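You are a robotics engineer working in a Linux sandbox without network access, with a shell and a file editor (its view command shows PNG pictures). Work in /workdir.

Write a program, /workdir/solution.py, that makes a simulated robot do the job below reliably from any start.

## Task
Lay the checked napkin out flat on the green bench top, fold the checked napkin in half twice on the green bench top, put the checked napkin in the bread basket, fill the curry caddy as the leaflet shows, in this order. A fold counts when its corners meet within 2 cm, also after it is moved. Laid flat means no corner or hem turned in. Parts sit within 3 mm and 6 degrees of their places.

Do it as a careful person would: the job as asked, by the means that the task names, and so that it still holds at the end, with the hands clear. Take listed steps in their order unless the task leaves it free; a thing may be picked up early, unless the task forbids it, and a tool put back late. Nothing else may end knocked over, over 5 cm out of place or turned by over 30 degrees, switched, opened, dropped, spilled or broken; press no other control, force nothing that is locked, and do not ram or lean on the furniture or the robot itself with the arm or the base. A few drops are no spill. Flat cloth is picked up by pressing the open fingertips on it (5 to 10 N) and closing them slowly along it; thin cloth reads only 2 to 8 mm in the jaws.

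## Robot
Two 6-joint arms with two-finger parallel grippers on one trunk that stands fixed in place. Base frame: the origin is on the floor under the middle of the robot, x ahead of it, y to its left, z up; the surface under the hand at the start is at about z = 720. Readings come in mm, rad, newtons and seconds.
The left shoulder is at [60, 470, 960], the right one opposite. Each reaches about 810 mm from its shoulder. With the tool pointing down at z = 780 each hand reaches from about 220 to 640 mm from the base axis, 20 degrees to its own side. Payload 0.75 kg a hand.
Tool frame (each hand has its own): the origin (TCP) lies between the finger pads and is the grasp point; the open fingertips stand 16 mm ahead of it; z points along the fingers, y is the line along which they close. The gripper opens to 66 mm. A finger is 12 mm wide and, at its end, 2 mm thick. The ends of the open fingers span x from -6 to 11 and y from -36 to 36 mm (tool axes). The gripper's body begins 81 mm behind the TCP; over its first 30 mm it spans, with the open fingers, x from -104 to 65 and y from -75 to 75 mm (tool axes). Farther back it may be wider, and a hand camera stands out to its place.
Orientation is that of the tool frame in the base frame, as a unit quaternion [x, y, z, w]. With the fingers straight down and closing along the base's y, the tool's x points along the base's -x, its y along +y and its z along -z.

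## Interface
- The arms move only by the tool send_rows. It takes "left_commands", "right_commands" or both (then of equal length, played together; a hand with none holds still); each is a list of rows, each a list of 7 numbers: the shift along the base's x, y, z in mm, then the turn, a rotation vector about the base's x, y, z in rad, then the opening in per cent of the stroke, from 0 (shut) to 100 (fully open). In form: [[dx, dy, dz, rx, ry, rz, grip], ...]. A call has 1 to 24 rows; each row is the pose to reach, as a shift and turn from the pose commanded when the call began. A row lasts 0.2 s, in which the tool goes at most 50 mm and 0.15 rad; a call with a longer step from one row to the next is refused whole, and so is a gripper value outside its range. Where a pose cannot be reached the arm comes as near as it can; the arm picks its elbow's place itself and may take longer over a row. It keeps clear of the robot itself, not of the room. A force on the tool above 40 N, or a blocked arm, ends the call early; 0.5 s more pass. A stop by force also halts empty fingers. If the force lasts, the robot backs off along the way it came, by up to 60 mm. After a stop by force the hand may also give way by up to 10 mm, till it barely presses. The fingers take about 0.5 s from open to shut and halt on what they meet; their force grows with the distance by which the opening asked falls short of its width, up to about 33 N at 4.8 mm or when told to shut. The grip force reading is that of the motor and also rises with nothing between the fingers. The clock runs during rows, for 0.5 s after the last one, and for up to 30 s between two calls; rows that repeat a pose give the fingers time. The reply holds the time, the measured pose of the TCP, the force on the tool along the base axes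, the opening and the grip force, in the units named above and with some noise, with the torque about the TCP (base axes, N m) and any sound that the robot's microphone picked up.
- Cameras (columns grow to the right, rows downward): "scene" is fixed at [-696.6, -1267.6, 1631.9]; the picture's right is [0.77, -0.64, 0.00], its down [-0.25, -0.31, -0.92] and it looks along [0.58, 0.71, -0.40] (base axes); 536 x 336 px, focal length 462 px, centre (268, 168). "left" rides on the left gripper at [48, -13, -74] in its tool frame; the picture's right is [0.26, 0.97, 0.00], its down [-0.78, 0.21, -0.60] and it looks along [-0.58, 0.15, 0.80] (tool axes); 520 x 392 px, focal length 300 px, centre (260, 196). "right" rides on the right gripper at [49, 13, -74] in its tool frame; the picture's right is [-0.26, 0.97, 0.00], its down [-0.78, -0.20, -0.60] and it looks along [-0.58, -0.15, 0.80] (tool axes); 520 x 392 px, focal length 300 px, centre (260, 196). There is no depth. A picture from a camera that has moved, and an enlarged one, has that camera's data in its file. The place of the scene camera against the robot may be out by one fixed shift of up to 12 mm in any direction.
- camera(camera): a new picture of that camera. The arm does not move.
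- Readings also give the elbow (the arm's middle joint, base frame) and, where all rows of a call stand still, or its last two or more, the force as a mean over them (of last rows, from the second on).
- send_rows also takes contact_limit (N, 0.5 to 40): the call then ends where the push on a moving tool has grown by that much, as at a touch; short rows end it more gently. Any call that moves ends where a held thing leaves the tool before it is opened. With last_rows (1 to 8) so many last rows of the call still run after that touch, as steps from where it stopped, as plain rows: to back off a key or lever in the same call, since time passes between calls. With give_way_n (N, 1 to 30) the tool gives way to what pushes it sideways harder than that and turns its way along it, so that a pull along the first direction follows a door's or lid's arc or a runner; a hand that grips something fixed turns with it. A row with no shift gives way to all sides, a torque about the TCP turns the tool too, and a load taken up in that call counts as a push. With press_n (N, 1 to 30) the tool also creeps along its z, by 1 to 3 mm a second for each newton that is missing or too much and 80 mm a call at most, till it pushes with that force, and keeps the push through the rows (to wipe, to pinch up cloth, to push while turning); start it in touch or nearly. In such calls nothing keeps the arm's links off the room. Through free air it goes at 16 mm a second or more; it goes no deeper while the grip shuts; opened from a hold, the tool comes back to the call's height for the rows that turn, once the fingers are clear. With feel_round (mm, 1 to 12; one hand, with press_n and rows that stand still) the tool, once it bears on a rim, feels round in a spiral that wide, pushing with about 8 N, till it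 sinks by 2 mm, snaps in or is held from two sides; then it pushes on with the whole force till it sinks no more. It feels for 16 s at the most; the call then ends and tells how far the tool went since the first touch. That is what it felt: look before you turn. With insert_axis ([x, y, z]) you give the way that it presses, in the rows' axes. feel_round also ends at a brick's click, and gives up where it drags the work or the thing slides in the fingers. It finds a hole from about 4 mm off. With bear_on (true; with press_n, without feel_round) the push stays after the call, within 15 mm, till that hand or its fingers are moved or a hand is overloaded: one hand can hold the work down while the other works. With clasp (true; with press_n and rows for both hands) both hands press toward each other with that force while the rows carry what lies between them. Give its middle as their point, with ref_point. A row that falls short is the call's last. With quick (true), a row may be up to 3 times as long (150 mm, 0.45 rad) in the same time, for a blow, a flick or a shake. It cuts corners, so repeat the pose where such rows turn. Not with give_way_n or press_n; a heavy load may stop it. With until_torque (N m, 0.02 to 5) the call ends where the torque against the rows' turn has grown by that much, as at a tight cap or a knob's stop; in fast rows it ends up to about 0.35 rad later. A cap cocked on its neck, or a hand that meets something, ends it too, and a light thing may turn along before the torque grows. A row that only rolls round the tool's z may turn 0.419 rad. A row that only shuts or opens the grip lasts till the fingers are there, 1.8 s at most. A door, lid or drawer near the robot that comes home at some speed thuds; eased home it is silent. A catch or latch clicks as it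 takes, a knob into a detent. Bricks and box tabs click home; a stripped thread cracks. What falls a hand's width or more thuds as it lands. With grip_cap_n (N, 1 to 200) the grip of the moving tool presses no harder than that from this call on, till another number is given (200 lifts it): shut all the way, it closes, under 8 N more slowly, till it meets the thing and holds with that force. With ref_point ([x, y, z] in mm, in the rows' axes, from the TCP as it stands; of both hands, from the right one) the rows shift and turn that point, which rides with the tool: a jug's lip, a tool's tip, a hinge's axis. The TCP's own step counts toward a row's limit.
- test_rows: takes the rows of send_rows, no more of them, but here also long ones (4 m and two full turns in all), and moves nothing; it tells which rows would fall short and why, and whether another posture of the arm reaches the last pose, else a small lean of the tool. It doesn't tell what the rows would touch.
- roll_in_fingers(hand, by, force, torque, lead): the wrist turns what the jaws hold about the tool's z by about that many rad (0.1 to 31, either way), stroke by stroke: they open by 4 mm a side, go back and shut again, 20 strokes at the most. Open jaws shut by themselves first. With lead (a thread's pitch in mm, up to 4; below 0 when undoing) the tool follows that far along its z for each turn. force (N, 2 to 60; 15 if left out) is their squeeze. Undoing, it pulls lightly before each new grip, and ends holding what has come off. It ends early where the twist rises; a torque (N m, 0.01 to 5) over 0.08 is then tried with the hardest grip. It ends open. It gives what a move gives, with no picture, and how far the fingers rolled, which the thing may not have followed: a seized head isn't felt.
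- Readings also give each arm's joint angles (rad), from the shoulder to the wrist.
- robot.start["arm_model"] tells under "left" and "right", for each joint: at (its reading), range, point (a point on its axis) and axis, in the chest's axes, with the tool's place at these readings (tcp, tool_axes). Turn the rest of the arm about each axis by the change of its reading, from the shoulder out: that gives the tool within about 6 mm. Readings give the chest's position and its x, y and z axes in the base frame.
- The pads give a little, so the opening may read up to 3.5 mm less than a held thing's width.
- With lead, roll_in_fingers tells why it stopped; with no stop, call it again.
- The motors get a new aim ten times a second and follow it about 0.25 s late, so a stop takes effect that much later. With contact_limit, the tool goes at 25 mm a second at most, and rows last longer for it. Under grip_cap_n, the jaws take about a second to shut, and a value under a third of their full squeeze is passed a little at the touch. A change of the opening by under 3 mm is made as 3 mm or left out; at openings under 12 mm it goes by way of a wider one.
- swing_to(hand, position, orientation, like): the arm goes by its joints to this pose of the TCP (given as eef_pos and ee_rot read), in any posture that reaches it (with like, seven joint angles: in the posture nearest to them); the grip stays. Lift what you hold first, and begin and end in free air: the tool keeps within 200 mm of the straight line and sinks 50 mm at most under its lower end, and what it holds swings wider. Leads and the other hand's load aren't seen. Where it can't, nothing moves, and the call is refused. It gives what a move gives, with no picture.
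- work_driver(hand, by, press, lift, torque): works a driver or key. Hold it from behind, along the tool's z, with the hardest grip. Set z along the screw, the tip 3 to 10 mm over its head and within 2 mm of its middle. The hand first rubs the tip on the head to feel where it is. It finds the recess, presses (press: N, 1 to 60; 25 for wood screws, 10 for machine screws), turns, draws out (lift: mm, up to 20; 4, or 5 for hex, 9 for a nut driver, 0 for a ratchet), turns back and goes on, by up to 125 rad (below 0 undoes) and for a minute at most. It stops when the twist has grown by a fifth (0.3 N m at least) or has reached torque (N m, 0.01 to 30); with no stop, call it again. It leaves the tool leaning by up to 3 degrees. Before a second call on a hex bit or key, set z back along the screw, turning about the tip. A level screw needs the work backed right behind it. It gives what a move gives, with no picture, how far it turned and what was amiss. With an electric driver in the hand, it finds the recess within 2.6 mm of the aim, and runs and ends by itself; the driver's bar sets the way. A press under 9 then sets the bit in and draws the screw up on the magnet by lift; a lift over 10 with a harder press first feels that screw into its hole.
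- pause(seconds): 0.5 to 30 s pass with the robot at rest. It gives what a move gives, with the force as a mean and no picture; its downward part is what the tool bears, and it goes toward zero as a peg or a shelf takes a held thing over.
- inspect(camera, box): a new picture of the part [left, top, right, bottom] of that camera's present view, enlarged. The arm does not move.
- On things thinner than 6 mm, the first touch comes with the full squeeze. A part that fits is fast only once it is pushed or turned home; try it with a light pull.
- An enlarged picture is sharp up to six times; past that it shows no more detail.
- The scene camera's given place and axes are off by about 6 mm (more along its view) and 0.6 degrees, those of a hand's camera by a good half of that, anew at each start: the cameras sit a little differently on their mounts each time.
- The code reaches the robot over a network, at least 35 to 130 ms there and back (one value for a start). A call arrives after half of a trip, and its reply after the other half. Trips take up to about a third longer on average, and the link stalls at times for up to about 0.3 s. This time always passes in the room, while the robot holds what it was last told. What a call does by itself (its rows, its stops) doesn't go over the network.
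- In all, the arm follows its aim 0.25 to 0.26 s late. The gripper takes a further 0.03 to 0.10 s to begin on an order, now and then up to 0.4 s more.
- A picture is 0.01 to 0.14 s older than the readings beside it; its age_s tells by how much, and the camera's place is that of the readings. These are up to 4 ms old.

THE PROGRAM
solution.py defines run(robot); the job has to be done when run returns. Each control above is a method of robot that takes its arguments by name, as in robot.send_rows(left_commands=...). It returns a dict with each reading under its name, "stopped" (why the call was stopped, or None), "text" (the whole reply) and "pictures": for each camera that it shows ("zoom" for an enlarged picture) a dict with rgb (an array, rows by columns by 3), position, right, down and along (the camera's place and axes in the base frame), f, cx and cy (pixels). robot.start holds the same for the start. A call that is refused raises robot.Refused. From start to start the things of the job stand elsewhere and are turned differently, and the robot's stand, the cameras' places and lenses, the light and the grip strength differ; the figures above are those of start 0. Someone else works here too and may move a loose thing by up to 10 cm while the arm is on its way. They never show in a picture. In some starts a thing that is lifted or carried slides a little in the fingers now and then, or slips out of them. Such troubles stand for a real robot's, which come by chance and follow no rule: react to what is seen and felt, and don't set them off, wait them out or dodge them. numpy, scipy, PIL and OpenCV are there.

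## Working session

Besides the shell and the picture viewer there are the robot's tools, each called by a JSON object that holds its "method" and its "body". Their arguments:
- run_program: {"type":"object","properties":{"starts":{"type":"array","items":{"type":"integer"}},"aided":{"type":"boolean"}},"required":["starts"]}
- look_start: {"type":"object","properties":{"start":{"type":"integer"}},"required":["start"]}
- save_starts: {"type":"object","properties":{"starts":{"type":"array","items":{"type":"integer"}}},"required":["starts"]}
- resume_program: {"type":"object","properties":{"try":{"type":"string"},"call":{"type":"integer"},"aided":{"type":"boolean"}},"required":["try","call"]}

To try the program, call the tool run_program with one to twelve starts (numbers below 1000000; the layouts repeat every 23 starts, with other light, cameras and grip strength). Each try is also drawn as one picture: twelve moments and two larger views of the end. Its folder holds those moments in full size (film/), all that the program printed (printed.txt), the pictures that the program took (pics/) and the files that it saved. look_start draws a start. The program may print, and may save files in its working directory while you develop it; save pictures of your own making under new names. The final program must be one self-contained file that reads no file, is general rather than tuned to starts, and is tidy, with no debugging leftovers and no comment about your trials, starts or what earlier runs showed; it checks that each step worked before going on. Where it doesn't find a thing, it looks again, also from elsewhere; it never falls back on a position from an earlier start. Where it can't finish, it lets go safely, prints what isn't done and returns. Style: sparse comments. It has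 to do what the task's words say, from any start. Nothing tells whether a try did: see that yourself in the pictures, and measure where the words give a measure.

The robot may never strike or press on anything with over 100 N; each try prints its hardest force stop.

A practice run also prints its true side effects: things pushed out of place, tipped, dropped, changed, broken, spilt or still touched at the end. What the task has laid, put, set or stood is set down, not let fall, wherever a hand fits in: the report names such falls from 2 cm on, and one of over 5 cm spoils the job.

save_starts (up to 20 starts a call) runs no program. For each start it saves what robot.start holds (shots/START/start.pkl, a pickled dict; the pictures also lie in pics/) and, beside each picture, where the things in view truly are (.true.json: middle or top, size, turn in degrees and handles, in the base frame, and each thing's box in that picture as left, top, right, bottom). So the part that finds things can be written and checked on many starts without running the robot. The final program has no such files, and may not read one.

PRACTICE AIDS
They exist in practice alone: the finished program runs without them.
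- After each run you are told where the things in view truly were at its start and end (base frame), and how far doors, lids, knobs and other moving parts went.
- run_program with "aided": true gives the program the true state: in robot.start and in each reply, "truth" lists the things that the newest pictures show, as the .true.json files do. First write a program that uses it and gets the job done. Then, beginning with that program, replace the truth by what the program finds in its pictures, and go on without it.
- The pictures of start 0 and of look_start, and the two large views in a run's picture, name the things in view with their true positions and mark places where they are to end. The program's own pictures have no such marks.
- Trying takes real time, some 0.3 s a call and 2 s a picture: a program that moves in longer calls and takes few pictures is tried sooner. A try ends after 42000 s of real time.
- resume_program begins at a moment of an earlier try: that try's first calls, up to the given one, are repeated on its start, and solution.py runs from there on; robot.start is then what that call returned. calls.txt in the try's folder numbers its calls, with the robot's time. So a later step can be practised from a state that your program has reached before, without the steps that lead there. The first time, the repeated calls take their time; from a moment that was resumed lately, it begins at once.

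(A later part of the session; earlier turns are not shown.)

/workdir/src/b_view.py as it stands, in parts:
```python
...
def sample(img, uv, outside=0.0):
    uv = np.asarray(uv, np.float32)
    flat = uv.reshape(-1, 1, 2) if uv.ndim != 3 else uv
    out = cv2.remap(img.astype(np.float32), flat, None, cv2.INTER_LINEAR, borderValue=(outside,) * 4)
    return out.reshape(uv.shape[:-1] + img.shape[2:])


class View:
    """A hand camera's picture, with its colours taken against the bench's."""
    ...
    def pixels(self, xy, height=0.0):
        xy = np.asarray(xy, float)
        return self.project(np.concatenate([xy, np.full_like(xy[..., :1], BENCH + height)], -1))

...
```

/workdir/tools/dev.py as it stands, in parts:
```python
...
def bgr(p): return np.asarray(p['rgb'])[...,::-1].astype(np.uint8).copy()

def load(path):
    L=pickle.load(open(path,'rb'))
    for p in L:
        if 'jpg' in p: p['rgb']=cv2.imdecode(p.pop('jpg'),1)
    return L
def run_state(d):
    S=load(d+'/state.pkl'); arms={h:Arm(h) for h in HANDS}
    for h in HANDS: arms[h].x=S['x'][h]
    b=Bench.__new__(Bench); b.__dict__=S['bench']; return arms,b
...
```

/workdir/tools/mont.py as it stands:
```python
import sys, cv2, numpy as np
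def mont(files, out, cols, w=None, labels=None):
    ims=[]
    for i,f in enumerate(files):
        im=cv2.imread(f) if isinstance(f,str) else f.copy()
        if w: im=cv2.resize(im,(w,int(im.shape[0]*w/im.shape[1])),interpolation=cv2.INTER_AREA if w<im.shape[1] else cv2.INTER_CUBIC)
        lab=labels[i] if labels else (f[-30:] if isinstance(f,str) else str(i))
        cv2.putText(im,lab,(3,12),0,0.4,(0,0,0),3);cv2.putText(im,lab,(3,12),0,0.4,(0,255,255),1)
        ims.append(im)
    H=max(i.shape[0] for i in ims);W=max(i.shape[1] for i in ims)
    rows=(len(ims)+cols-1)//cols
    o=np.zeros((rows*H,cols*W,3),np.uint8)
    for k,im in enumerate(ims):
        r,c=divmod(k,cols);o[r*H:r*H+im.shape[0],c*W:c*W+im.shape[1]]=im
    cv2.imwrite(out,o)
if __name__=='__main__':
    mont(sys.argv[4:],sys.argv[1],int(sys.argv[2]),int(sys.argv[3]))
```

{"method": "run_program", "body": {"starts": [3,12,13,14,15,16,17,18,19,20,21,22], "aided": true}}

```text
start 3: the program ran to its end; ended at 277 s after 203 calls; force stops 0; side effects: none; picture: runs/020_start3/film.png
truly, at the start (base frame, mm): checked napkin middle [385.0, 3.0, 742.0], its own corners [[296.0, 25.0, 723.0], [348.0, -69.0, 721.0], [495.0, -57.0, 721.0], [352.0, 89.0, 721.0]], 22% lying open; green bench top top [540.0, 63.0, 720.0], turned -90.0 degrees; roti basket top [477.0, -330.0, 724.0], turned -125.0 degrees; curry caddy middle [522.0, 393.0, 732.0], turned 159.0 degrees; yellow dhal pot middle [313.0, 364.0, 741.0], turned -73.0 degrees; yellow pot lid middle [245.0, 219.0, 732.0], turned 65.0 degrees; red curry pot middle [337.0, 211.0, 741.0], turned -99.0 degrees; red pot lid middle [245.0, 440.0, 732.0], turned 0.0 degrees; green chutney pot middle [433.0, 548.0,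 741.0], turned -120.0 degrees; green pot lid middle [314.0, 539.0, 732.0], turned 134.0 degrees; leaflet middle [770.0, 332.0, 853.0], turned -90.0 degrees
truly, at the end (base frame, mm): checked napkin middle [369.0, 14.0, 725.0], its own corners [[276.0, -139.0, 721.0], [433.0, -133.0, 721.0], [505.0, 173.0, 721.0], [238.0, 185.0, 721.0]], 77% lying open; green bench top top [540.0, 63.0, 720.0], turned -90.0 degrees; roti basket top [478.0, -334.0, 724.0], turned -92.0 degrees; curry caddy middle [522.0, 393.0, 732.0], turned 159.0 degrees; yellow dhal pot middle [313.0, 364.0, 741.0], turned -73.0 degrees; yellow pot lid middle [277.0, 270.0, 732.0], turned 77.0 degrees; red curry pot middle [357.0, 269.0, 741.0], turned -90.0 degrees; red pot lid middle [245.0, 440.0, 732.0], turned 0.0 degrees; green chutney pot middle [433.0, 548.0, 741.0], turned -120.0 degrees; green pot lid middle [314.0, 539.0, 732.0], turned 134.0 degrees; bread basket middle [478.0, -334.0, 737.0], turned -92.0 degrees

start 12: the program ran to its end; ended at 366 s after 245 calls; force stops 0; side effects: none; picture: runs/020_start12/film.png
truly, at the start (base frame, mm): checked napkin middle [421.0, 56.0, 740.0], its own corners [[348.0, 100.0, 726.0], [387.0, -1.0, 721.0], [498.0, -22.0, 721.0], [523.0, 176.0, 721.0]], 25% lying open; green bench top top [540.0, 113.0, 720.0], turned -90.0 degrees; roti basket top [380.0, -258.0, 724.0], turned -84.0 degrees; curry caddy middle [527.0, 399.0, 732.0], turned -78.0 degrees; yellow dhal pot middle [440.0, 594.0, 741.0], turned -74.0 degrees; yellow pot lid middle [252.0, 349.0, 732.0], turned -94.0 degrees; red curry pot middle [335.0, 311.0, 741.0], turned 34.0 degrees; red pot lid middle [415.0, 510.0, 732.0], turned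 -71.0 degrees; green chutney pot middle [263.0, 616.0, 741.0], turned 125.0 degrees; green pot lid middle [353.0, 393.0, 732.0], turned 0.0 degrees; bread basket middle [380.0, -258.0, 737.0], turned -84.0 degrees; leaflet middle [723.0, 375.0, 853.0], turned -86.0 degrees
truly, at the end (base frame, mm): checked napkin middle [401.0, -258.0, 744.0], its own corners [[362.0, -202.0, 721.0], [487.0, -189.0, 732.0], [373.0, -180.0, 753.0], [317.0, -240.0, 727.0]], 24% lying open; green bench top top [540.0, 113.0, 720.0], turned -90.0 degrees; roti basket top [384.0, -317.0, 724.0], turned -89.0 degrees; curry caddy middle [527.0, 399.0, 732.0], turned -78.0 degrees; yellow dhal pot middle [440.0, 594.0, 741.0], turned -74.0 degrees; yellow pot lid middle [252.0, 349.0, 732.0], turned -94.0 degrees; red curry pot middle [335.0, 311.0, 741.0], turned 34.0 degrees; red pot lid middle [415.0, 510.0, 732.0], turned -71.0 degrees; green chutney pot middle [263.0, 616.0, 741.0], turned 125.0 degrees; green pot lid middle [353.0, 393.0, 732.0], turned 0.0 degrees; bread basket middle [384.0, -317.0, 737.0], turned -89.0 degrees

start 13: the program ran to its end; ended at 322 s after 224 calls; force stops 0; side effects: none; picture: runs/020_start13/film.png
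truly, at the start (base frame, mm): checked napkin middle [422.0, 36.0, 740.0], its own corners [[348.0, 83.0, 722.0], [378.0, -24.0, 721.0], [513.0, -48.0, 722.0], [448.0, 93.0, 726.0]], 20% lying open; green bench top top [590.0, 63.0, 720.0], turned -90.0 degrees; roti basket top [504.0, -293.0, 724.0], turned -102.0 degrees; curry caddy middle [586.0, 457.0, 732.0], turned 27.0 degrees; yellow dhal pot middle [406.0, 404.0, 741.0], turned -88.0 degrees; yellow pot lid middle [315.0, 218.0, 732.0], turned -21.0 degrees; red curry pot middle [422.0, 227.0, 741.0], turned -62.0 degrees; red pot lid middle [524.0, 292.0, 732.0], turned -27.0 degrees; green chutney pot middle [360.0, 493.0, 741.0], turned 77.0 degrees; green pot lid middle [307.0, 370.0, 732.0], turned -111.0 degrees; bread basket middle [504.0, -293.0, 737.0], turned -102.0 degrees
truly, at the end (base frame, mm): checked napkin middle [426.0, -3.0, 723.0], its own corners [[270.0, -173.0, 721.0], [563.0, -161.0, 734.0], [572.0, 164.0, 721.0], [269.0, 158.0, 721.0]], 89% lying open; green bench top top [590.0, 63.0, 720.0], turned -90.0 degrees; roti basket top [505.0, -315.0, 724.0], turned -92.0 degrees; curry caddy middle [586.0, 457.0, 732.0], turned 27.0 degrees; yellow dhal pot middle [406.0, 404.0, 741.0], turned -88.0 degrees; yellow pot lid middle [310.0, 264.0, 732.0], turned -17.0 degrees; red curry pot middle [420.0, 293.0, 741.0], turned -43.0 degrees; red pot lid middle [524.0, 292.0, 732.0], turned -27.0 degrees; green chutney pot middle [360.0, 493.0, 741.0], turned 77.0 degrees; green pot lid middle [307.0, 370.0, 732.0], turned -111.0 degrees; bread basket middle [505.0, -315.0, 737.0], turned -92.0 degrees
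truly, parts that move: desk fan speed dial turns from 0 (shut) to 120 (open) degrees: 0 at the start, 0 to 0 on the way, 0 at the end

start 14: the program ran to its end; ended at 266 s after 179 calls; force stops 0; side effects: none; picture: runs/020_start14/film.png
truly, at the start (base frame, mm): checked napkin middle [444.0, 84.0, 739.0], its own corners [[344.0, 72.0, 721.0], [437.0, 39.0, 721.0], [572.0, 77.0, 721.0], [441.0, 241.0, 721.0]], 29% lying open; green bench top top [540.0, 113.0, 720.0], turned -90.0 degrees; roti basket top [435.0, -245.0, 724.0], turned -100.0 degrees; curry caddy middle [511.0, 414.0, 732.0], turned -44.0 degrees; yellow dhal pot middle [360.0, 392.0, 741.0], turned -86.0 degrees; yellow pot lid middle [370.0, 599.0, 732.0], turned -108.0 degrees; red curry pot middle [330.0, 315.0, 741.0], turned -3.0 degrees; red pot lid middle [269.0, 491.0, 732.0], turned -103.0 degrees; green chutney pot middle [275.0, 409.0, 741.0], turned 31.0 degrees; green pot lid middle [240.0, 595.0, 732.0], turned 179.0 degrees; bread basket middle [435.0, -245.0, 737.0], turned -100.0 degrees
truly, at the end (base frame, mm): checked napkin middle [375.0, -16.0, 726.0], its own corners [[236.0, 151.0, 721.0], [254.0, -131.0, 721.0], [502.0, -153.0, 721.0], [475.0, 133.0, 721.0]], 71% lying open; green bench top top [540.0, 113.0, 720.0], turned -90.0 degrees; roti basket top [435.0, -313.0, 724.0], turned -90.0 degrees; curry caddy middle [511.0, 414.0, 732.0], turned -44.0 degrees; yellow dhal pot middle [360.0, 392.0, 741.0], turned -86.0 degrees; yellow pot lid middle [370.0, 599.0, 732.0], turned -108.0 degrees; red curry pot middle [330.0, 315.0, 741.0], turned -3.0 degrees; red pot lid middle [269.0, 491.0, 732.0], turned -103.0 degrees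; green chutney pot middle [275.0, 409.0, 741.0], turned 31.0 degrees; green pot lid middle [240.0, 595.0, 732.0], turned 179.0 degrees; bread basket middle [435.0, -313.0, 737.0], turned -90.0 degrees

start 15: the program ran to its end; ended at 266 s after 169 calls; force stops 0; side effects: none; picture: runs/020_start15/film.png
truly, at the start (base frame, mm): checked napkin middle [417.0, 25.0, 741.0], its own corners [[340.0, 77.0, 728.0], [377.0, -19.0, 721.0], [483.0, -56.0, 721.0], [509.0, 160.0, 721.0]], 30% lying open; green bench top top [590.0, 63.0, 720.0], turned -90.0 degrees; roti basket top [391.0, -292.0, 724.0], turned -92.0 degrees; curry caddy middle [578.0, 435.0, 732.0], turned 117.0 degrees; yellow dhal pot middle [316.0, 308.0, 741.0], turned -170.0 degrees; yellow pot lid middle [408.0, 411.0, 732.0], turned 48.0 degrees; red curry pot middle [395.0, 321.0, 741.0], turned -175.0 degrees; red pot lid middle [295.0, 389.0, 732.0], turned -112.0 degrees; green chutney pot middle [429.0, 516.0, 741.0], turned -70.0 degrees; green pot lid middle [315.0, 481.0, 732.0], turned 115.0 degrees; bread basket middle [391.0, -292.0, 737.0], turned -92.0 degrees
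truly, at the end (base frame, mm): checked napkin middle [380.0, -2.0, 723.0], its own corners [[262.0, 186.0, 721.0], [253.0, -143.0, 726.0], [484.0, -189.0, 721.0], [515.0, 121.0, 720.0]], 74% lying open; green bench top top [590.0, 63.0, 720.0], turned -90.0 degrees; roti basket top [392.0, -314.0, 724.0], turned -92.0 degrees; curry caddy middle [578.0, 435.0, 732.0], turned 117.0 degrees; yellow dhal pot middle [316.0, 308.0, 741.0], turned -170.0 degrees; yellow pot lid middle [408.0, 411.0, 732.0], turned 48.0 degrees; red curry pot middle [395.0, 321.0, 741.0], turned -175.0 degrees; red pot lid middle [295.0, 389.0, 732.0], turned -112.0 degrees; green chutney pot middle [429.0, 516.0, 741.0], turned -70.0 degrees; green pot lid middle [315.0, 481.0, 732.0], turned 115.0 degrees; bread basket middle [392.0, -314.0, 737.0], turned -92.0 degrees
truly, parts that move: desk fan speed dial turns from 0 (shut) to 120 (open) degrees: 0 at the start, 0 to 0 on the way, 0 at the end

start 16: the program ran to its end; ended at 269 s after 184 calls; force stops 0; side effects: none; picture: runs/020_start16/film.png
truly, at the start (base frame, mm): checked napkin middle [477.0, 113.0, 741.0], its own corners [[371.0, 119.0, 721.0], [460.0, 41.0, 721.0], [589.0, 85.0, 721.0], [442.0, 146.0, 749.0]], 21% lying open; green bench top top [590.0, 63.0, 720.0], turned -90.0 degrees; roti basket top [384.0, -219.0, 724.0], turned -87.0 degrees; curry caddy middle [553.0, 450.0, 732.0], turned 70.0 degrees; yellow dhal pot middle [383.0, 503.0, 741.0], turned 89.0 degrees; yellow pot lid middle [294.0, 193.0, 732.0], turned -153.0 degrees; red curry pot middle [468.0, 244.0, 741.0], turned 28.0 degrees; red pot lid middle [284.0, 468.0, 732.0], turned -31.0 degrees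; green chutney pot middle [417.0, 400.0, 741.0], turned 51.0 degrees; green pot lid middle [326.0, 353.0, 732.0], turned -74.0 degrees; bread basket middle [384.0, -219.0, 737.0], turned -87.0 degrees; leaflet middle [763.0, 362.0, 853.0], turned -90.0 degrees
truly, at the end (base frame, mm): checked napkin middle [458.0, 44.0, 729.0], its own corners [[435.0, 177.0, 721.0], [286.0, -84.0, 725.0], [587.0, -105.0, 721.0], [548.0, 91.0, 751.0]], 61% lying open; green bench top top [590.0, 63.0, 720.0], turned -90.0 degrees; roti basket top [384.0, -308.0, 724.0], turned -90.0 degrees; curry caddy middle [553.0, 450.0, 732.0], turned 70.0 degrees; yellow dhal pot middle [383.0, 503.0, 741.0], turned 89.0 degrees; yellow pot lid middle [301.0, 272.0, 732.0], turned -152.0 degrees; red curry pot middle [461.0, 269.0, 741.0], turned 30.0 degrees; red pot lid middle [284.0, 468.0, 732.0], turned -31.0 degrees; green chutney pot middle [417.0, 400.0, 741.0], turned 51.0 degrees; green pot lid middle [326.0, 353.0, 732.0], turned -74.0 degrees; bread basket middle [384.0, -308.0, 737.0], turned -90.0 degrees
truly, parts that move: desk fan speed dial turns from 0 (shut) to 120 (open) degrees: 0 at the start, 0 to 0 on the way, 0 at the end

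start 17: the program ran to its end; ended at 297 s after 192 calls; force stops 0; side effects: none; picture: runs/020_start17/film.png
truly, at the start (base frame, mm): checked napkin middle [428.0, 78.0, 739.0], its own corners [[343.0, 131.0, 721.0], [391.0, 30.0, 721.0], [508.0, 20.0, 721.0], [462.0, 233.0, 721.0]], 28% lying open; green bench top top [590.0, 63.0, 720.0], turned -90.0 degrees; roti basket top [422.0, -222.0, 724.0], turned -116.0 degrees; curry caddy middle [499.0, 390.0, 732.0], turned 105.0 degrees; yellow dhal pot middle [395.0, 368.0, 741.0], turned -89.0 degrees; yellow pot lid middle [321.0, 182.0, 732.0], turned 9.0 degrees; red curry pot middle [316.0, 362.0, 741.0], turned 99.0 degrees; red pot lid middle [361.0, 532.0, 732.0], turned -143.0 degrees; green chutney pot middle [392.0, 447.0, 741.0], turned -83.0 degrees; green pot lid middle [305.0, 446.0, 732.0], turned 104.0 degrees; bread basket middle [422.0, -222.0, 737.0], turned -116.0 degrees; leaflet middle [734.0, 331.0, 853.0], turned -84.0 degrees
truly, at the end (base frame, mm): checked napkin middle [343.0, 6.0, 724.0], its own corners [[277.0, -108.0, 739.0], [446.0, -109.0, 721.0], [474.0, 183.0, 731.0], [243.0, 151.0, 724.0]], 72% lying open; green bench top top [590.0, 63.0, 720.0], turned -90.0 degrees; roti basket top [420.0, -312.0, 724.0], turned -93.0 degrees; curry caddy middle [499.0, 390.0, 732.0], turned 105.0 degrees; yellow dhal pot middle [395.0, 368.0, 741.0], turned -89.0 degrees; yellow pot lid middle [317.0, 271.0, 732.0], turned 19.0 degrees; red curry pot middle [316.0, 362.0, 741.0], turned 99.0 degrees; red pot lid middle [361.0, 532.0, 732.0], turned -143.0 degrees; green chutney pot middle [392.0, 447.0, 741.0], turned -83.0 degrees; green pot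 lid middle [305.0, 446.0, 732.0], turned 104.0 degrees; bread basket middle [420.0, -312.0, 737.0], turned -93.0 degrees
truly, parts that move: desk fan speed dial turns from 0 (shut) to 120 (open) degrees: 0 at the start, 0 to 0 on the way, 0 at the end

start 18: the program ran to its end; ended at 274 s after 177 calls; force stops 0; side effects: none; picture: runs/020_start18/film.png
truly, at the start (base frame, mm): checked napkin middle [493.0, 141.0, 740.0], its own corners [[403.0, 131.0, 728.0], [498.0, 75.0, 721.0], [591.0, 96.0, 721.0], [465.0, 304.0, 721.0]], 30% lying open; green bench top top [590.0, 163.0, 720.0], turned -90.0 degrees; roti basket top [410.0, -184.0, 724.0], turned -91.0 degrees; curry caddy middle [586.0, 487.0, 732.0], turned 136.0 degrees; yellow dhal pot middle [416.0, 505.0, 741.0], turned -100.0 degrees; yellow pot lid middle [340.0, 276.0, 732.0], turned -6.0 degrees; red curry pot middle [293.0, 561.0, 741.0], turned -33.0 degrees; red pot lid middle [419.0, 430.0, 732.0], turned -171.0 degrees; green chutney pot middle [498.0, 666.0, 741.0], turned 74.0 degrees; green pot lid middle [296.0, 387.0, 732.0], turned -121.0 degrees; bread basket middle [410.0, -184.0, 737.0], turned -91.0 degrees
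truly, at the end (base frame, mm): checked napkin middle [449.0, -8.0, 723.0], its own corners [[585.0, -147.0, 723.0], [544.0, 130.0, 723.0], [259.0, 119.0, 721.0], [342.0, -198.0, 721.0]], 78% lying open; green bench top top [590.0, 163.0, 720.0], turned -90.0 degrees; roti basket top [406.0, -313.0, 724.0], turned -90.0 degrees; curry caddy middle [586.0, 487.0, 732.0], turned 136.0 degrees; yellow pot lid middle [340.0, 276.0, 732.0], turned -6.0 degrees; red curry pot middle [293.0, 561.0, 741.0], turned -33.0 degrees; red pot lid middle [419.0, 430.0, 732.0], turned -171.0 degrees; green chutney pot middle [498.0, 666.0, 741.0], turned 74.0 degrees; green pot lid middle [296.0, 387.0, 732.0], turned -121.0 degrees; bread basket middle [406.0, -313.0, 737.0], turned -90.0 degrees

start 19: the program ran to its end; ended at 259 s after 166 calls; force stops 0; side effects: none; picture: runs/020_start19/film.png
truly, at the start (base frame, mm): checked napkin middle [398.0, 19.0, 739.0], its own corners [[322.0, 75.0, 722.0], [355.0, -36.0, 721.0], [494.0, -34.0, 721.0], [452.0, 151.0, 721.0]], 27% lying open; green bench top top [590.0, 63.0, 720.0], turned -90.0 degrees; roti basket top [471.0, -312.0, 724.0], turned -96.0 degrees; curry caddy middle [563.0, 338.0, 732.0], turned -142.0 degrees; yellow dhal pot middle [376.0, 440.0, 741.0], turned -97.0 degrees; yellow pot lid middle [290.0, 514.0, 732.0], turned 95.0 degrees; red curry pot middle [371.0, 572.0, 741.0], turned 58.0 degrees; red pot lid middle [492.0, 532.0, 732.0], turned -15.0 degrees; green chutney pot middle [296.0, 390.0, 741.0], turned -19.0 degrees; green pot lid middle [360.0, 160.0, 732.0], turned 96.0 degrees
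truly, at the end (base frame, mm): checked napkin middle [397.0, 9.0, 723.0], its own corners [[257.0, 170.0, 721.0], [255.0, -142.0, 721.0], [551.0, -154.0, 725.0], [541.0, 174.0, 725.0]], 84% lying open; green bench top top [590.0, 63.0, 720.0], turned -90.0 degrees; roti basket top [471.0, -312.0, 724.0], turned -96.0 degrees; curry caddy middle [563.0, 338.0, 732.0], turned -142.0 degrees; yellow dhal pot middle [376.0, 440.0, 741.0], turned -97.0 degrees; yellow pot lid middle [290.0, 514.0, 732.0], turned 95.0 degrees; red curry pot middle [371.0, 572.0, 741.0], turned 58.0 degrees; red pot lid middle [492.0, 532.0, 732.0], turned -15.0 degrees; green chutney pot middle [296.0, 390.0, 741.0], turned -19.0 degrees; green pot lid middle [358.0, 273.0, 732.0], turned 107.0 degrees; bread basket middle [471.0, -312.0, 737.0], turned -96.0 degrees

start 20: the program ran to its end; ended at 263 s after 172 calls; force stops 0; side effects: none; picture: runs/020_start20/film.png
truly, at the start (base frame, mm): checked napkin middle [358.0, 21.0, 743.0], its own corners [[264.0, 54.0, 730.0], [312.0, -70.0, 721.0], [444.0, -46.0, 721.0], [341.0, 103.0, 722.0]], 22% lying open; green bench top top [540.0, 63.0, 720.0], turned -90.0 degrees; roti basket top [452.0, -231.0, 724.0], turned -106.0 degrees; curry caddy middle [542.0, 438.0, 732.0], turned 50.0 degrees; yellow dhal pot middle [278.0, 556.0, 741.0], turned -62.0 degrees; yellow pot lid middle [250.0, 406.0, 732.0], turned -116.0 degrees; red curry pot middle [368.0, 531.0, 741.0], turned -14.0 degrees; red pot lid middle [319.0, 298.0, 732.0], turned 83.0 degrees; green chutney pot middle [316.0, 174.0, 741.0], turned -94.0 degrees; green pot lid middle [460.0, 279.0, 732.0], turned -32.0 degrees;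 bread basket middle [452.0, -231.0, 737.0], turned -106.0 degrees; leaflet middle [764.0, 380.0, 853.0], turned -87.0 degrees
truly, at the end (base frame, mm): checked napkin middle [377.0, 16.0, 723.0], its own corners [[244.0, 193.0, 721.0], [238.0, -138.0, 723.0], [525.0, -164.0, 721.0], [540.0, 165.0, 736.0]], 88% lying open; green bench top top [540.0, 63.0, 720.0], turned -90.0 degrees; roti basket top [447.0, -312.0, 724.0], turned -91.0 degrees; curry caddy middle [542.0, 438.0, 732.0], turned 50.0 degrees; yellow dhal pot middle [278.0, 556.0, 741.0], turned -62.0 degrees; yellow pot lid middle [250.0, 406.0, 732.0], turned -116.0 degrees; red curry pot middle [368.0, 531.0, 741.0], turned -14.0 degrees; red pot lid middle [319.0, 298.0, 732.0], turned 83.0 degrees; green chutney pot middle [377.0, 370.0, 741.0], turned -52.0 degrees; green pot lid middle [460.0, 279.0, 732.0], turned -32.0 degrees; bread basket middle [447.0, -312.0, 737.0], turned -91.0 degrees

start 21: the program ran to its end; ended at 266 s after 193 calls; force stops 0; side effects: none; picture: runs/020_start21/film.png
truly, at the start (base frame, mm): checked napkin middle [477.0, 106.0, 740.0], its own corners [[397.0, 146.0, 721.0], [435.0, 16.0, 721.0], [547.0, 39.0, 721.0], [539.0, 266.0, 721.0]], 30% lying open; green bench top top [590.0, 113.0, 720.0], turned -90.0 degrees; roti basket top [405.0, -251.0, 724.0], turned -82.0 degrees; curry caddy middle [482.0, 464.0, 732.0], turned -90.0 degrees; yellow dhal pot middle [583.0, 466.0, 741.0], turned 73.0 degrees; yellow pot lid middle [352.0, 455.0, 732.0], turned -13.0 degrees; red curry pot middle [390.0, 240.0, 741.0], turned -107.0 degrees; red pot lid middle [314.0, 572.0, 732.0], turned 141.0 degrees; green chutney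 pot middle [411.0, 623.0, 741.0], turned 88.0 degrees; green pot lid middle [310.0, 194.0, 732.0], turned 88.0 degrees; bread basket middle [405.0, -251.0, 737.0], turned -82.0 degrees; leaflet middle [755.0, 383.0, 853.0], turned -96.0 degrees
truly, at the end (base frame, mm): checked napkin middle [406.0, 12.0, 722.0], its own corners [[268.0, 181.0, 721.0], [263.0, -146.0, 721.0], [564.0, -153.0, 722.0], [497.0, 168.0, 721.0]], 85% lying open; green bench top top [590.0, 113.0, 720.0], turned -90.0 degrees; roti basket top [406.0, -315.0, 724.0], turned -89.0 degrees; curry caddy middle [482.0, 464.0, 732.0], turned -90.0 degrees; yellow dhal pot middle [583.0, 466.0, 741.0], turned 73.0 degrees; yellow pot lid middle [352.0, 455.0, 732.0], turned -13.0 degrees; red curry pot middle [389.0, 273.0, 741.0], turned -99.0 degrees; red pot lid middle [314.0, 572.0, 732.0], turned 141.0 degrees; green chutney pot middle [411.0, 623.0, 741.0], turned 88.0 degrees; green pot lid middle [303.0, 286.0, 732.0], turned 98.0 degrees; bread basket middle [406.0, -315.0, 737.0], turned -89.0 degrees

start 22: the program ran to its end; ended at 292 s after 208 calls; force stops 0; side effects: none; picture: runs/020_start22/film.png
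truly, at the start (base frame, mm): checked napkin middle [428.0, 50.0, 740.0], its own corners [[348.0, 107.0, 721.0], [389.0, 1.0, 721.0], [487.0, -31.0, 721.0], [532.0, 152.0, 746.0]], 26% lying open; green bench top top [590.0, 63.0, 720.0], turned -90.0 degrees; roti basket top [434.0, -269.0, 724.0], turned -64.0 degrees; curry caddy middle [612.0, 336.0, 732.0], turned 63.0 degrees; yellow dhal pot middle [353.0, 403.0, 741.0], turned -74.0 degrees; yellow pot lid middle [290.0, 171.0, 732.0], turned -102.0 degrees; red curry pot middle [378.0, 242.0, 741.0], turned -101.0 degrees; red pot lid middle [404.0, 571.0, 732.0], turned -51.0 degrees; green chutney pot middle [475.0, 250.0, 741.0], turned 160.0 degrees; green pot lid middle [314.0, 527.0, 732.0], turned 61.0 degrees; bread basket middle [434.0, -269.0, 737.0], turned -64.0 degrees
truly, at the end (base frame, mm): checked napkin middle [430.0, 11.0, 723.0], its own corners [[262.0, 166.0, 721.0], [287.0, -164.0, 721.0], [583.0, -133.0, 721.0], [496.0, 179.0, 721.0]], 84% lying open; green bench top top [590.0, 63.0, 720.0], turned -90.0 degrees; roti basket top [430.0, -317.0, 724.0], turned -88.0 degrees; curry caddy middle [612.0, 336.0, 732.0], turned 63.0 degrees; yellow dhal pot middle [353.0, 403.0, 741.0], turned -74.0 degrees; yellow pot lid middle [422.0, 320.0, 732.0], turned -69.0 degrees; red curry pot middle [341.0, 284.0, 741.0], turned -97.0 degrees; red pot lid middle [404.0, 571.0, 732.0], turned -51.0 degrees; green chutney pot middle [475.0, 250.0, 741.0], turned 160.0 degrees; green pot lid middle [314.0, 527.0, 732.0], turned 61.0 degrees; bread basket middle [430.0, -317.0, 737.0], turned -88.0 degrees
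```

```bash
cd /workdir; cat > tools/seq.py <<'E'
# seq.py RUN starts... : one line per start with the actions and true openness
import sys,re
for s in sys.argv[2:]:
    out=[]
    for l in open(f'/workdir/runs/{sys.argv[1]}_start{s}/log.txt'):
        m=re.match(r'NAP look #(\d+) .*\]\] ([\d.]+) top (\d+)',l)
        if m: out.append(f'[#{m[1]} {m[2]}]')
        m=re.match(r' +(widen|pull|first_fold|second_fold|stow|move_aside|peel|smooth|tug|flip|comb)\b.*-> (\S+)',l)
        if m: out.append(m[1]+('!' if m[2]=='EXC' else ''))
        m=re.match(r' +spread .* (-?1).00\) -> (\S+)',l)
        if m: out.append('S'+('+' if m[1]=='1' else '-')+('!' if m[2]=='EXC' else ''))
        if l.startswith('   ! call'): out.append('{'+l.split("['")[1][:34]+'}' if "['" in l else '{!}')
        if l.startswith('END'): out.append(l.strip())
    print(s,' '.join(out))
E
python3 tools/seq.py 020 3 12 13 14 15 16 17 18 19 20 21 22
cat > tools/lk.py <<'E'
# lk.py RUN 'starts' n w [skip]: top views of the last n looks
import sys; sys.path.insert(0,'/workdir/tools')
from dev import *
ims=[];lab=[]; n=int(sys.argv[3]); w=int(sys.argv[4]); skip=int(sys.argv[5]) if len(sys.argv)>5 else 0
for s in sys.argv[2].split(','):
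    d=f'/workdir/runs/{sys.argv[1]}_start{s}'; arms,b=run_state(d); L=load(d+'/log.pkl'); got=[]
    P=[p for p in L if p['cam']=='left' and p['tag'].endswith('look') and p['f']>310]
    P=[p for p,q in zip(P,[None]+P) if q is None or p['n']-q['n']>5]
    P=P[:len(P)-skip][-n:]
    for p in P:
        v=View(arms['left'],p); g=np.dstack(np.meshgrid(np.arange(215,-215,-430/w),np.arange(215,-215,-430/w),indexing='ij'))+b.work
        im=sample(bgr(p),v.pixels(g,3)); im=np.clip(im*125/im[...,1].mean(),0,255).astype(np.uint8)
        T=[t for t in p['truth'] or [] if 'own_corners' in t]
        ims.append(im); lab.append(f"{s} #{p['n']} {T[0]['lies_open'] if T else ''}")
    for _ in range(n-len(P)): ims.append(np.zeros((w,w,3),np.uint8)); lab.append('')
mont(ims,'/workdir/view/a.png',n,w,lab)
E
python3 tools/lk.py 020 12,13,14,15,19,20 7 280
```

```text
3 [#23 0.22] move_aside move_aside [#71 0.22] {!} widen [#91 0.28] {!} S- [#122 0.71] S+! [#144 0.79] {!} S+ [#175 0.89] {!} S- [#203 0.77] END t=277 real 3717
12 [#23 0.25] {!} widen [#56 0.24] {!} S- [#81 0.24] S+ [#107 0.39] {!} S- [#132 0.67] {!} S+ {left hand out of reach, approached} [#161 0.8] {!} S- [#189 0.91] first_fold [#210 0.51] second_fold [#227 0.26] stow END t=366 real 5365
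13 [#23 0.2] move_aside move_aside [#70 0.2] {!} widen {left hand out of reach, approached} [#91 0.24] {!} widen [#111 0.29] {!} S+ {left hand out of reach, approached} [#137 0.45] {!} S- [#168 0.77] move_aside {left hand out of reach, approached} [#195 0.77] {!} S+ {left hand out of reach, approached} [#224 0.89] END t=322 real 4172
14 [#23 0.29] {stopped in row 4 (right hand): the} {!} widen [#57 0.28] widen! [#73 0.29] {!} S+ {left hand out of reach, approached} [#101 0.7] {!} S- [#126 0.69] {!} S+ [#154 0.76] {!} S- [#179 0.71] END t=265 real 4030
15 [#23 0.3] {stopped in row 1 (right hand): the} {!} widen [#57 0.27] {right hand out of reach, approache} S+ {left hand out of reach, approached} [#82 0.47] S- [#112 0.77] {!} S+ {left hand out of reach, approached} [#141 0.79] {!} S- [#169 0.74] END t=265 real 3116
16 [#23 0.21] pull {left hand out of reach, approached} [#55 0.22] move_aside move_aside {left hand out of reach, approached} [#92 0.22] {!} widen [#112 0.25] {!} widen [#132 0.31] {!} S- [#157 0.44] S+ {left hand out of reach, approached} [#184 0.61] END t=269 real 3743
17 [#23 0.28] move_aside [#54 0.28] widen! {left hand out of reach, approached} [#71 0.3] widen [#91 0.48] S- [#116 0.84] S+! [#132 0.84] S+ {left hand out of reach, approached} [#161 0.47] {!} S- [#192 0.72] END t=296 real 3939
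18 [#23 0.3] pull {left hand out of reach, approached} [#52 0.3] widen! {left hand out of reach, approached} [#69 0.31] {!} S- [#100 0.57] {!} S+ {left hand out of reach, approached} [#126 0.71] {!} S- [#151 0.77] {!} S+ {left hand out of reach, approached} [#177 0.78] END t=273 real 3339
19 [#23 0.27] move_aside [#40 0.27] {!} widen [#60 0.23] {!} widen {left hand out of reach, approached} [#80 0.24] {!} S- [#111 0.49] {!} S+ {left hand out of reach, approached} [#139 0.79] S- [#166 0.84] END t=259 real 3192
20 [#23 0.22] move_aside [#55 0.22] {!} widen [#75 0.25] {!} widen [#95 0.32] {!} S- [#120 0.52] {!} S+ [#148 0.8] S- [#172 0.88] END t=262 real 2888
21 [#23 0.3] move_aside move_aside [#69 0.3] {!} widen {left hand out of reach, approached} [#90 0.32] {!} S- [#115 0.54] S+! {left hand out of reach, approached} [#138 0.54] {!} S+ {left hand out of reach, approached} [#166 0.86] S- [#193 0.85] END t=266 real 3333
22 [#23 0.26] {stopped in row 4 (left hand): the } move_aside move_aside {left hand out of reach, approached} [#88 0.26] {stopped in row 2 (right hand): the} {!} widen [#109 0.25] widen! [#125 0.28] {!} S+ {left hand out of reach, approached} [#157 0.72] {stopped in row 4 (right hand): the} S- [#182 0.82] {!} S+ {left hand out of reach, approached} [#208 0.84] END t=292 real 3188
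```

View /workdir/view/a.png

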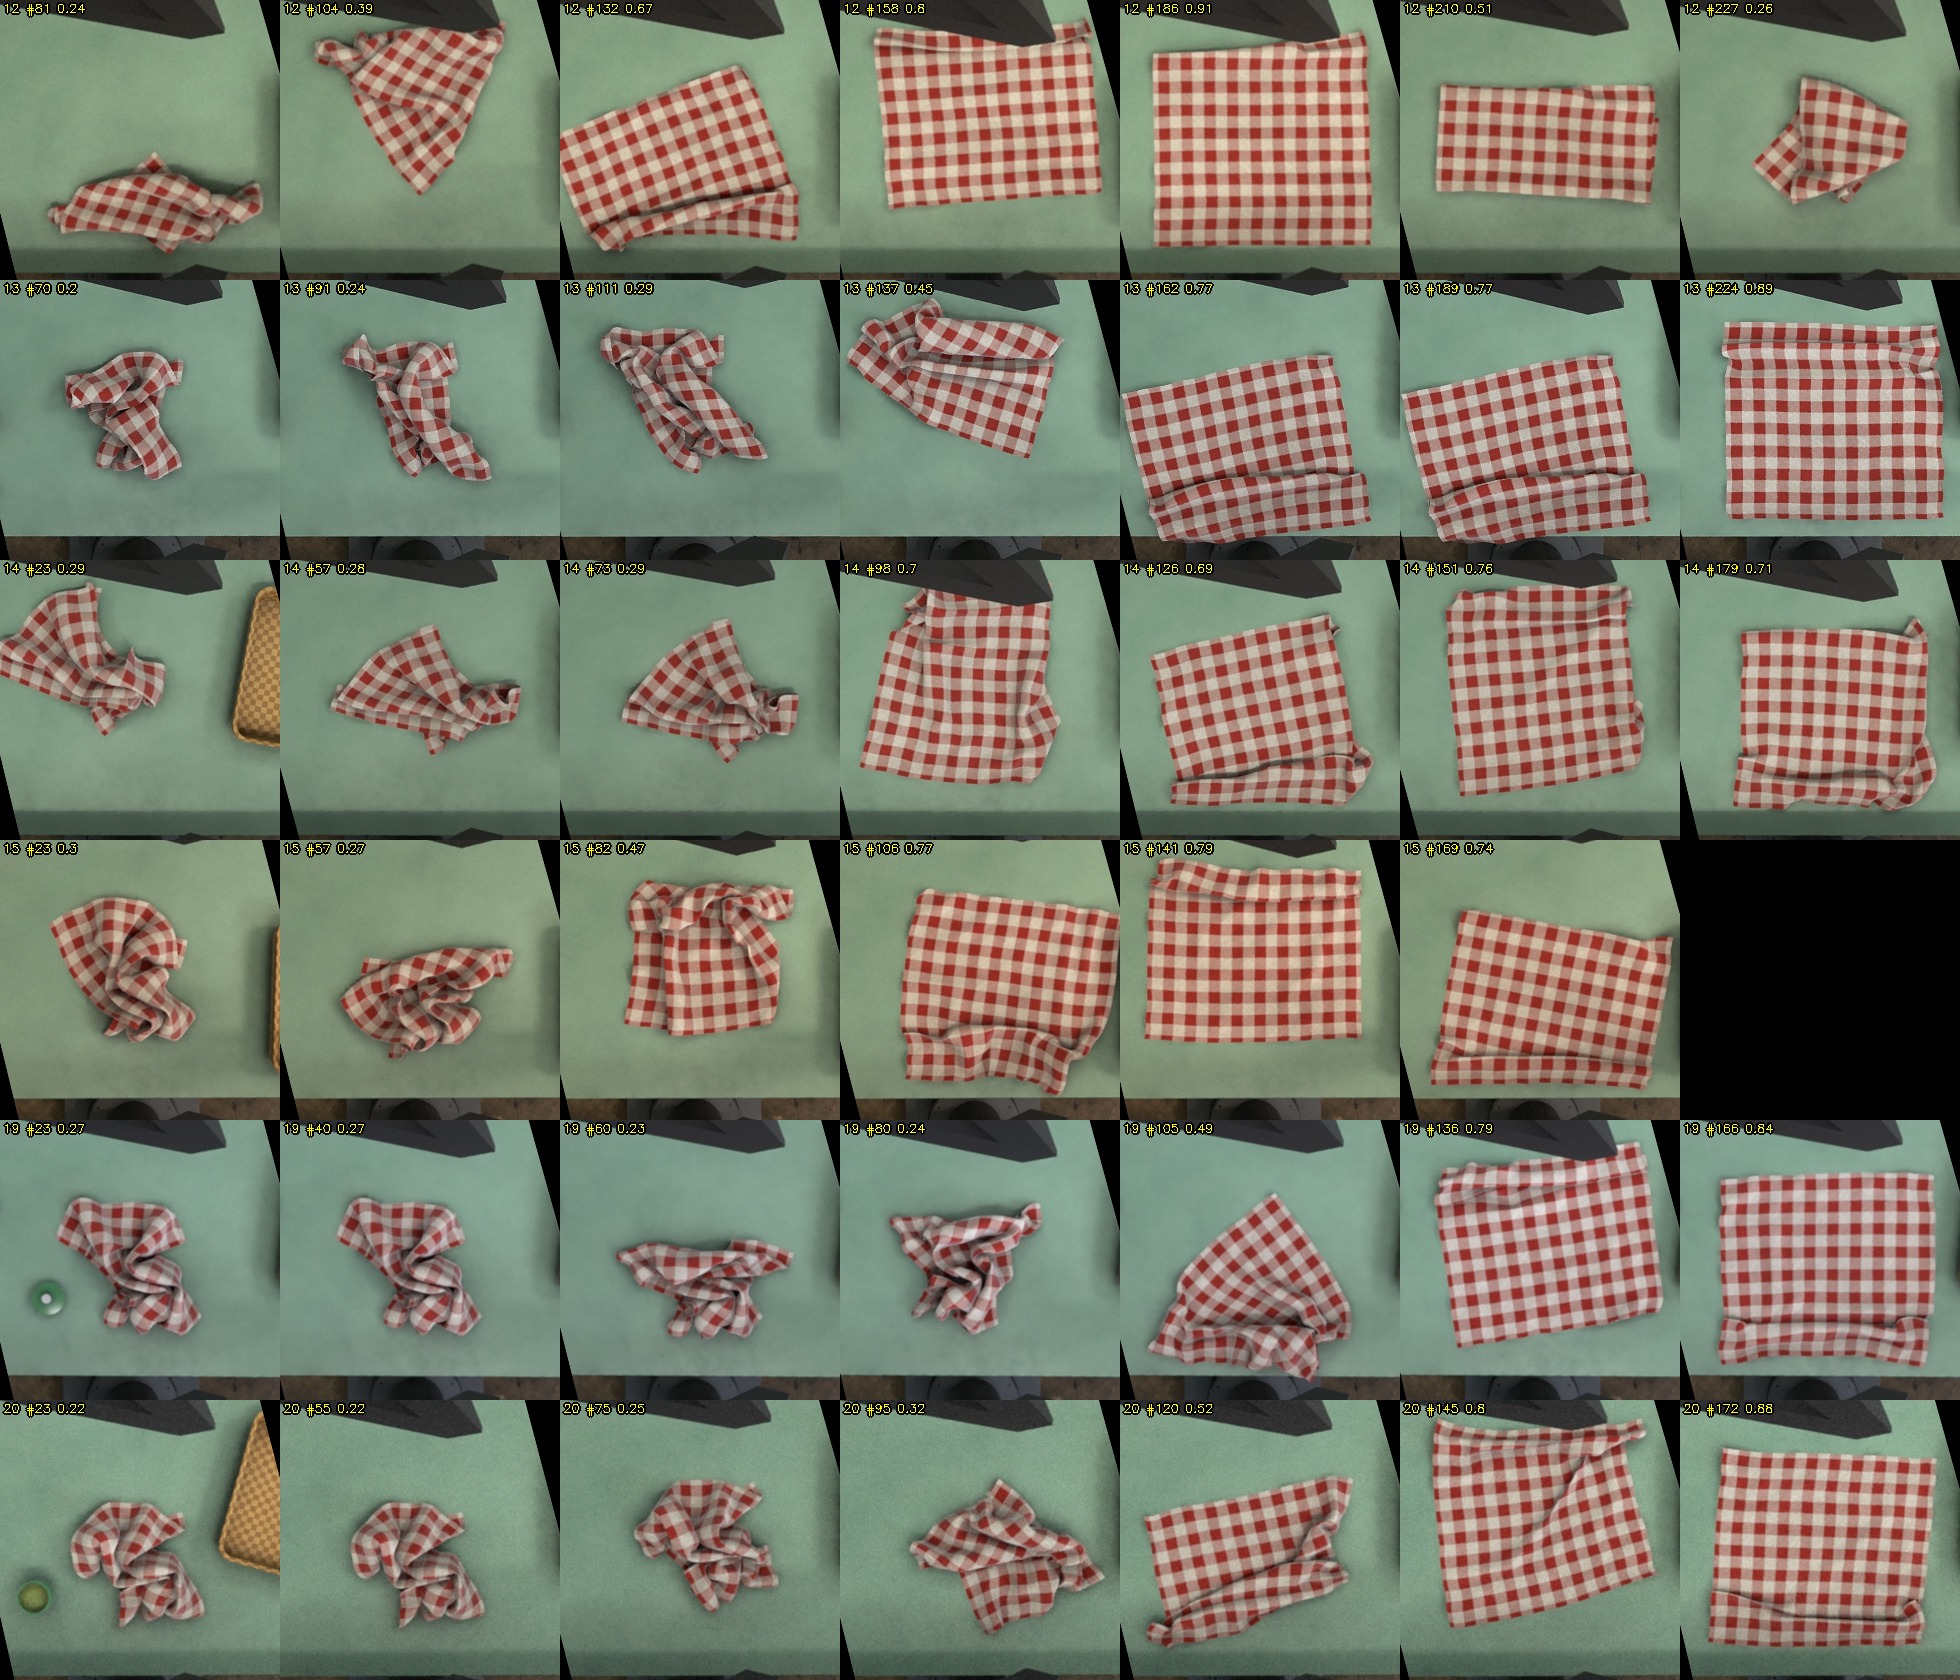

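```bash
cd /workdir && python3 - <<'E'
import sys,re; sys.path.insert(0,'tools')
from dev import *
ims=[];lab=[]
for s,a,b in ((12,133,158),(12,162,186),(13,196,224),(20,149,172),(19,140,166),(15,113,141)):
    for p in load(f'runs/020_start{s}/log.pkl'):
        if a<=p['n']<=b and p['tag'] in('low',):
            im=bgr(p); ims.append(cv2.resize(np.clip(im*(100./im[...,1].mean()),0,255).astype(np.uint8),(520,392))); lab.append(f"{s} {p['cam']} {p['tag']} #{p['n']}")
mont(ims,'view/a.png',4,470,lab)
E
grep -A22 "look #158\|look #15[0-9]-161" runs/020_start12/log.txt | cut -c1-210 | head -50; grep -h "! call" runs/020_start19/log.txt | cut -c1-260 | head -5
```

```text
 look #152-161 t=237 () -> Cloth(0.82)
NAP look #161 [[316, -173, 1], [581, -143, 19], [568, 173, 1], [289, 154, 9]] 0.8 top 22.0 sides [267, 316, 279, 328] diag 428 416
     seen [[286, 161], [317, -168], [586, -141], [565, 180]] box [282.7 339.7] gaps [ 7.2  9.2 13.4 10.7]
 hem_spots #161-161 t=237 (Cloth(0.82) 1.00 0.40) -> ({left:([330.2 149.8] 0.15) right:([ 351.7 -143.4] 0.11)} {left:-0.00 right:-0.00} -1.00)
    touch l [334.3 143.4   4.1] F[-3.4  3.4  8.9] o59.8 r [ 353.3 -139.     3.5] F[-3.  -3.6  8.6] o59.8
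  pinch #161-168 t=250 ({left:([330.2 149.8] 0.15) right:([ 351.7 -143.4] 0.11)} {left:-0.00 right:-0.00}) -> None
    up l [327.3 148.6  33.7] F[ 3.5 -6.1 -2.7] o2.0 r [ 349.7 -145.6   29.8] F[ 2.3  5.2 -2.8] o2.0
NAP up #170 [[338, -173, 22], [551, -144, 19], [542, 167, 1], [315, 163, 18]] 0.63 top 51.0 sides [214, 311, 227, 336] diag 397 387
   ! call 173 t=255.2 spread.stretch ["stopped in row 2 (left hand): the force on the tool changed by as much as was asked; the commanded pose now lies on the row's line, as far along as the tool got"]
  stretch #171-173 t=255 (([350.  20.] 330) 330) -> None
     gap 293
NAP hang #174 [[336, -155, 321], [372, -145, 67], [338, 174, 66], [341, 182, 317]] 0.08 top 350.0 sides [256, 320, 251, 337] diag 416 412
    touch l [347.1 165.    3.9] F[-3.6  2.   6.4] o2.0 r [ 348.4 -127.8    4. ] F[-3.4 -2.1  5.7] o2.0
    drawn l [278.2 165.6   4.7] F[ 5.  -2.   6.9] o53.8 r [ 277.8 -129.8    3.4] F[3.7 2.6 6.9] o53.9
 spread #161-181 t=267 ({left:([330.2 149.8] 0.15) right:([ 351.7 -143.4] 0.11)} {left:-0.00 right:-0.00} -1.00) -> None
 look #181-189 t=274 () -> Cloth(0.95)
NAP look #189 [[234, -157, 1], [562, -140, 17], [499, 173, 1], [232, 178, 3]] 0.91 top 19.0 sides [328, 319, 267, 335] diag 423 458
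     seen [[229, 183], [235, -151], [565, -137], [527, 185]] box [333.9 338.9] gaps [ 3.4  6.2 12.3 34.4]
    touch l [391.  138.    3.8] F[-4.   3.4  8.8] o60.2 r [392.2 -94.3   3.6] F[-3.2 -3.8  8.1] o60.1
  pinch #189-198 t=297 ({left:([388. 140.] 0.01) right:([ 390. -100.] 0.01)} {left:-0.00 right:-0.00}) -> None
    up l [380.9 139.5  31. ] F[ 3.5 -5.5 -3. ] o1.8 r [ 388.2 -104.    30.7] F[ 2.8  5.6 -2.3] o1.8
NAP up #200 [[295, -174, 1], [528, -151, 19], [489, 167, 1], [257, 159, 2]] 0.73 top 69.0 sides [234, 320, 232, 335] diag 392 412
NAP hang2 #202 [[405, -160, 67], [458, -158, 33], [433, 166, 9], [430, 169, 42]] 0.1 top 207.0 sides [63, 325, 33, 330] diag 332 328
   ! call 52 t=67.5 widen.stretch ["stopped in row 11 (right hand): the force on the tool changed by as much as was asked; the commanded pose now lies on the row's line, as far along as the tool got"]
   ! call 71 t=101.3 widen.stretch ["stopped in row 4 (right hand): the force on the tool changed by as much as was asked; the commanded pose now lies on the row's line, as far along as the tool got"]
   ! call 76 t=108.2 look ['left hand out of reach, approached as far as the arm can: row 10 (row 10: the arm is stretched; short by 8.0 mm and 0.035 rad)']
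   ! call 92 t=138.9 spread.stretch ["stopped in row 10 (right hand): the force on the tool changed by as much as was asked; the commanded pose now lies on the row's line, as far along as the tool got"]
   ! call 122 t=188.6 spread.stretch ["stopped in row 6 (right hand): the force on the tool changed by as much as was asked; the commanded pose now lies on the row's line, as far along as the tool got"]
```

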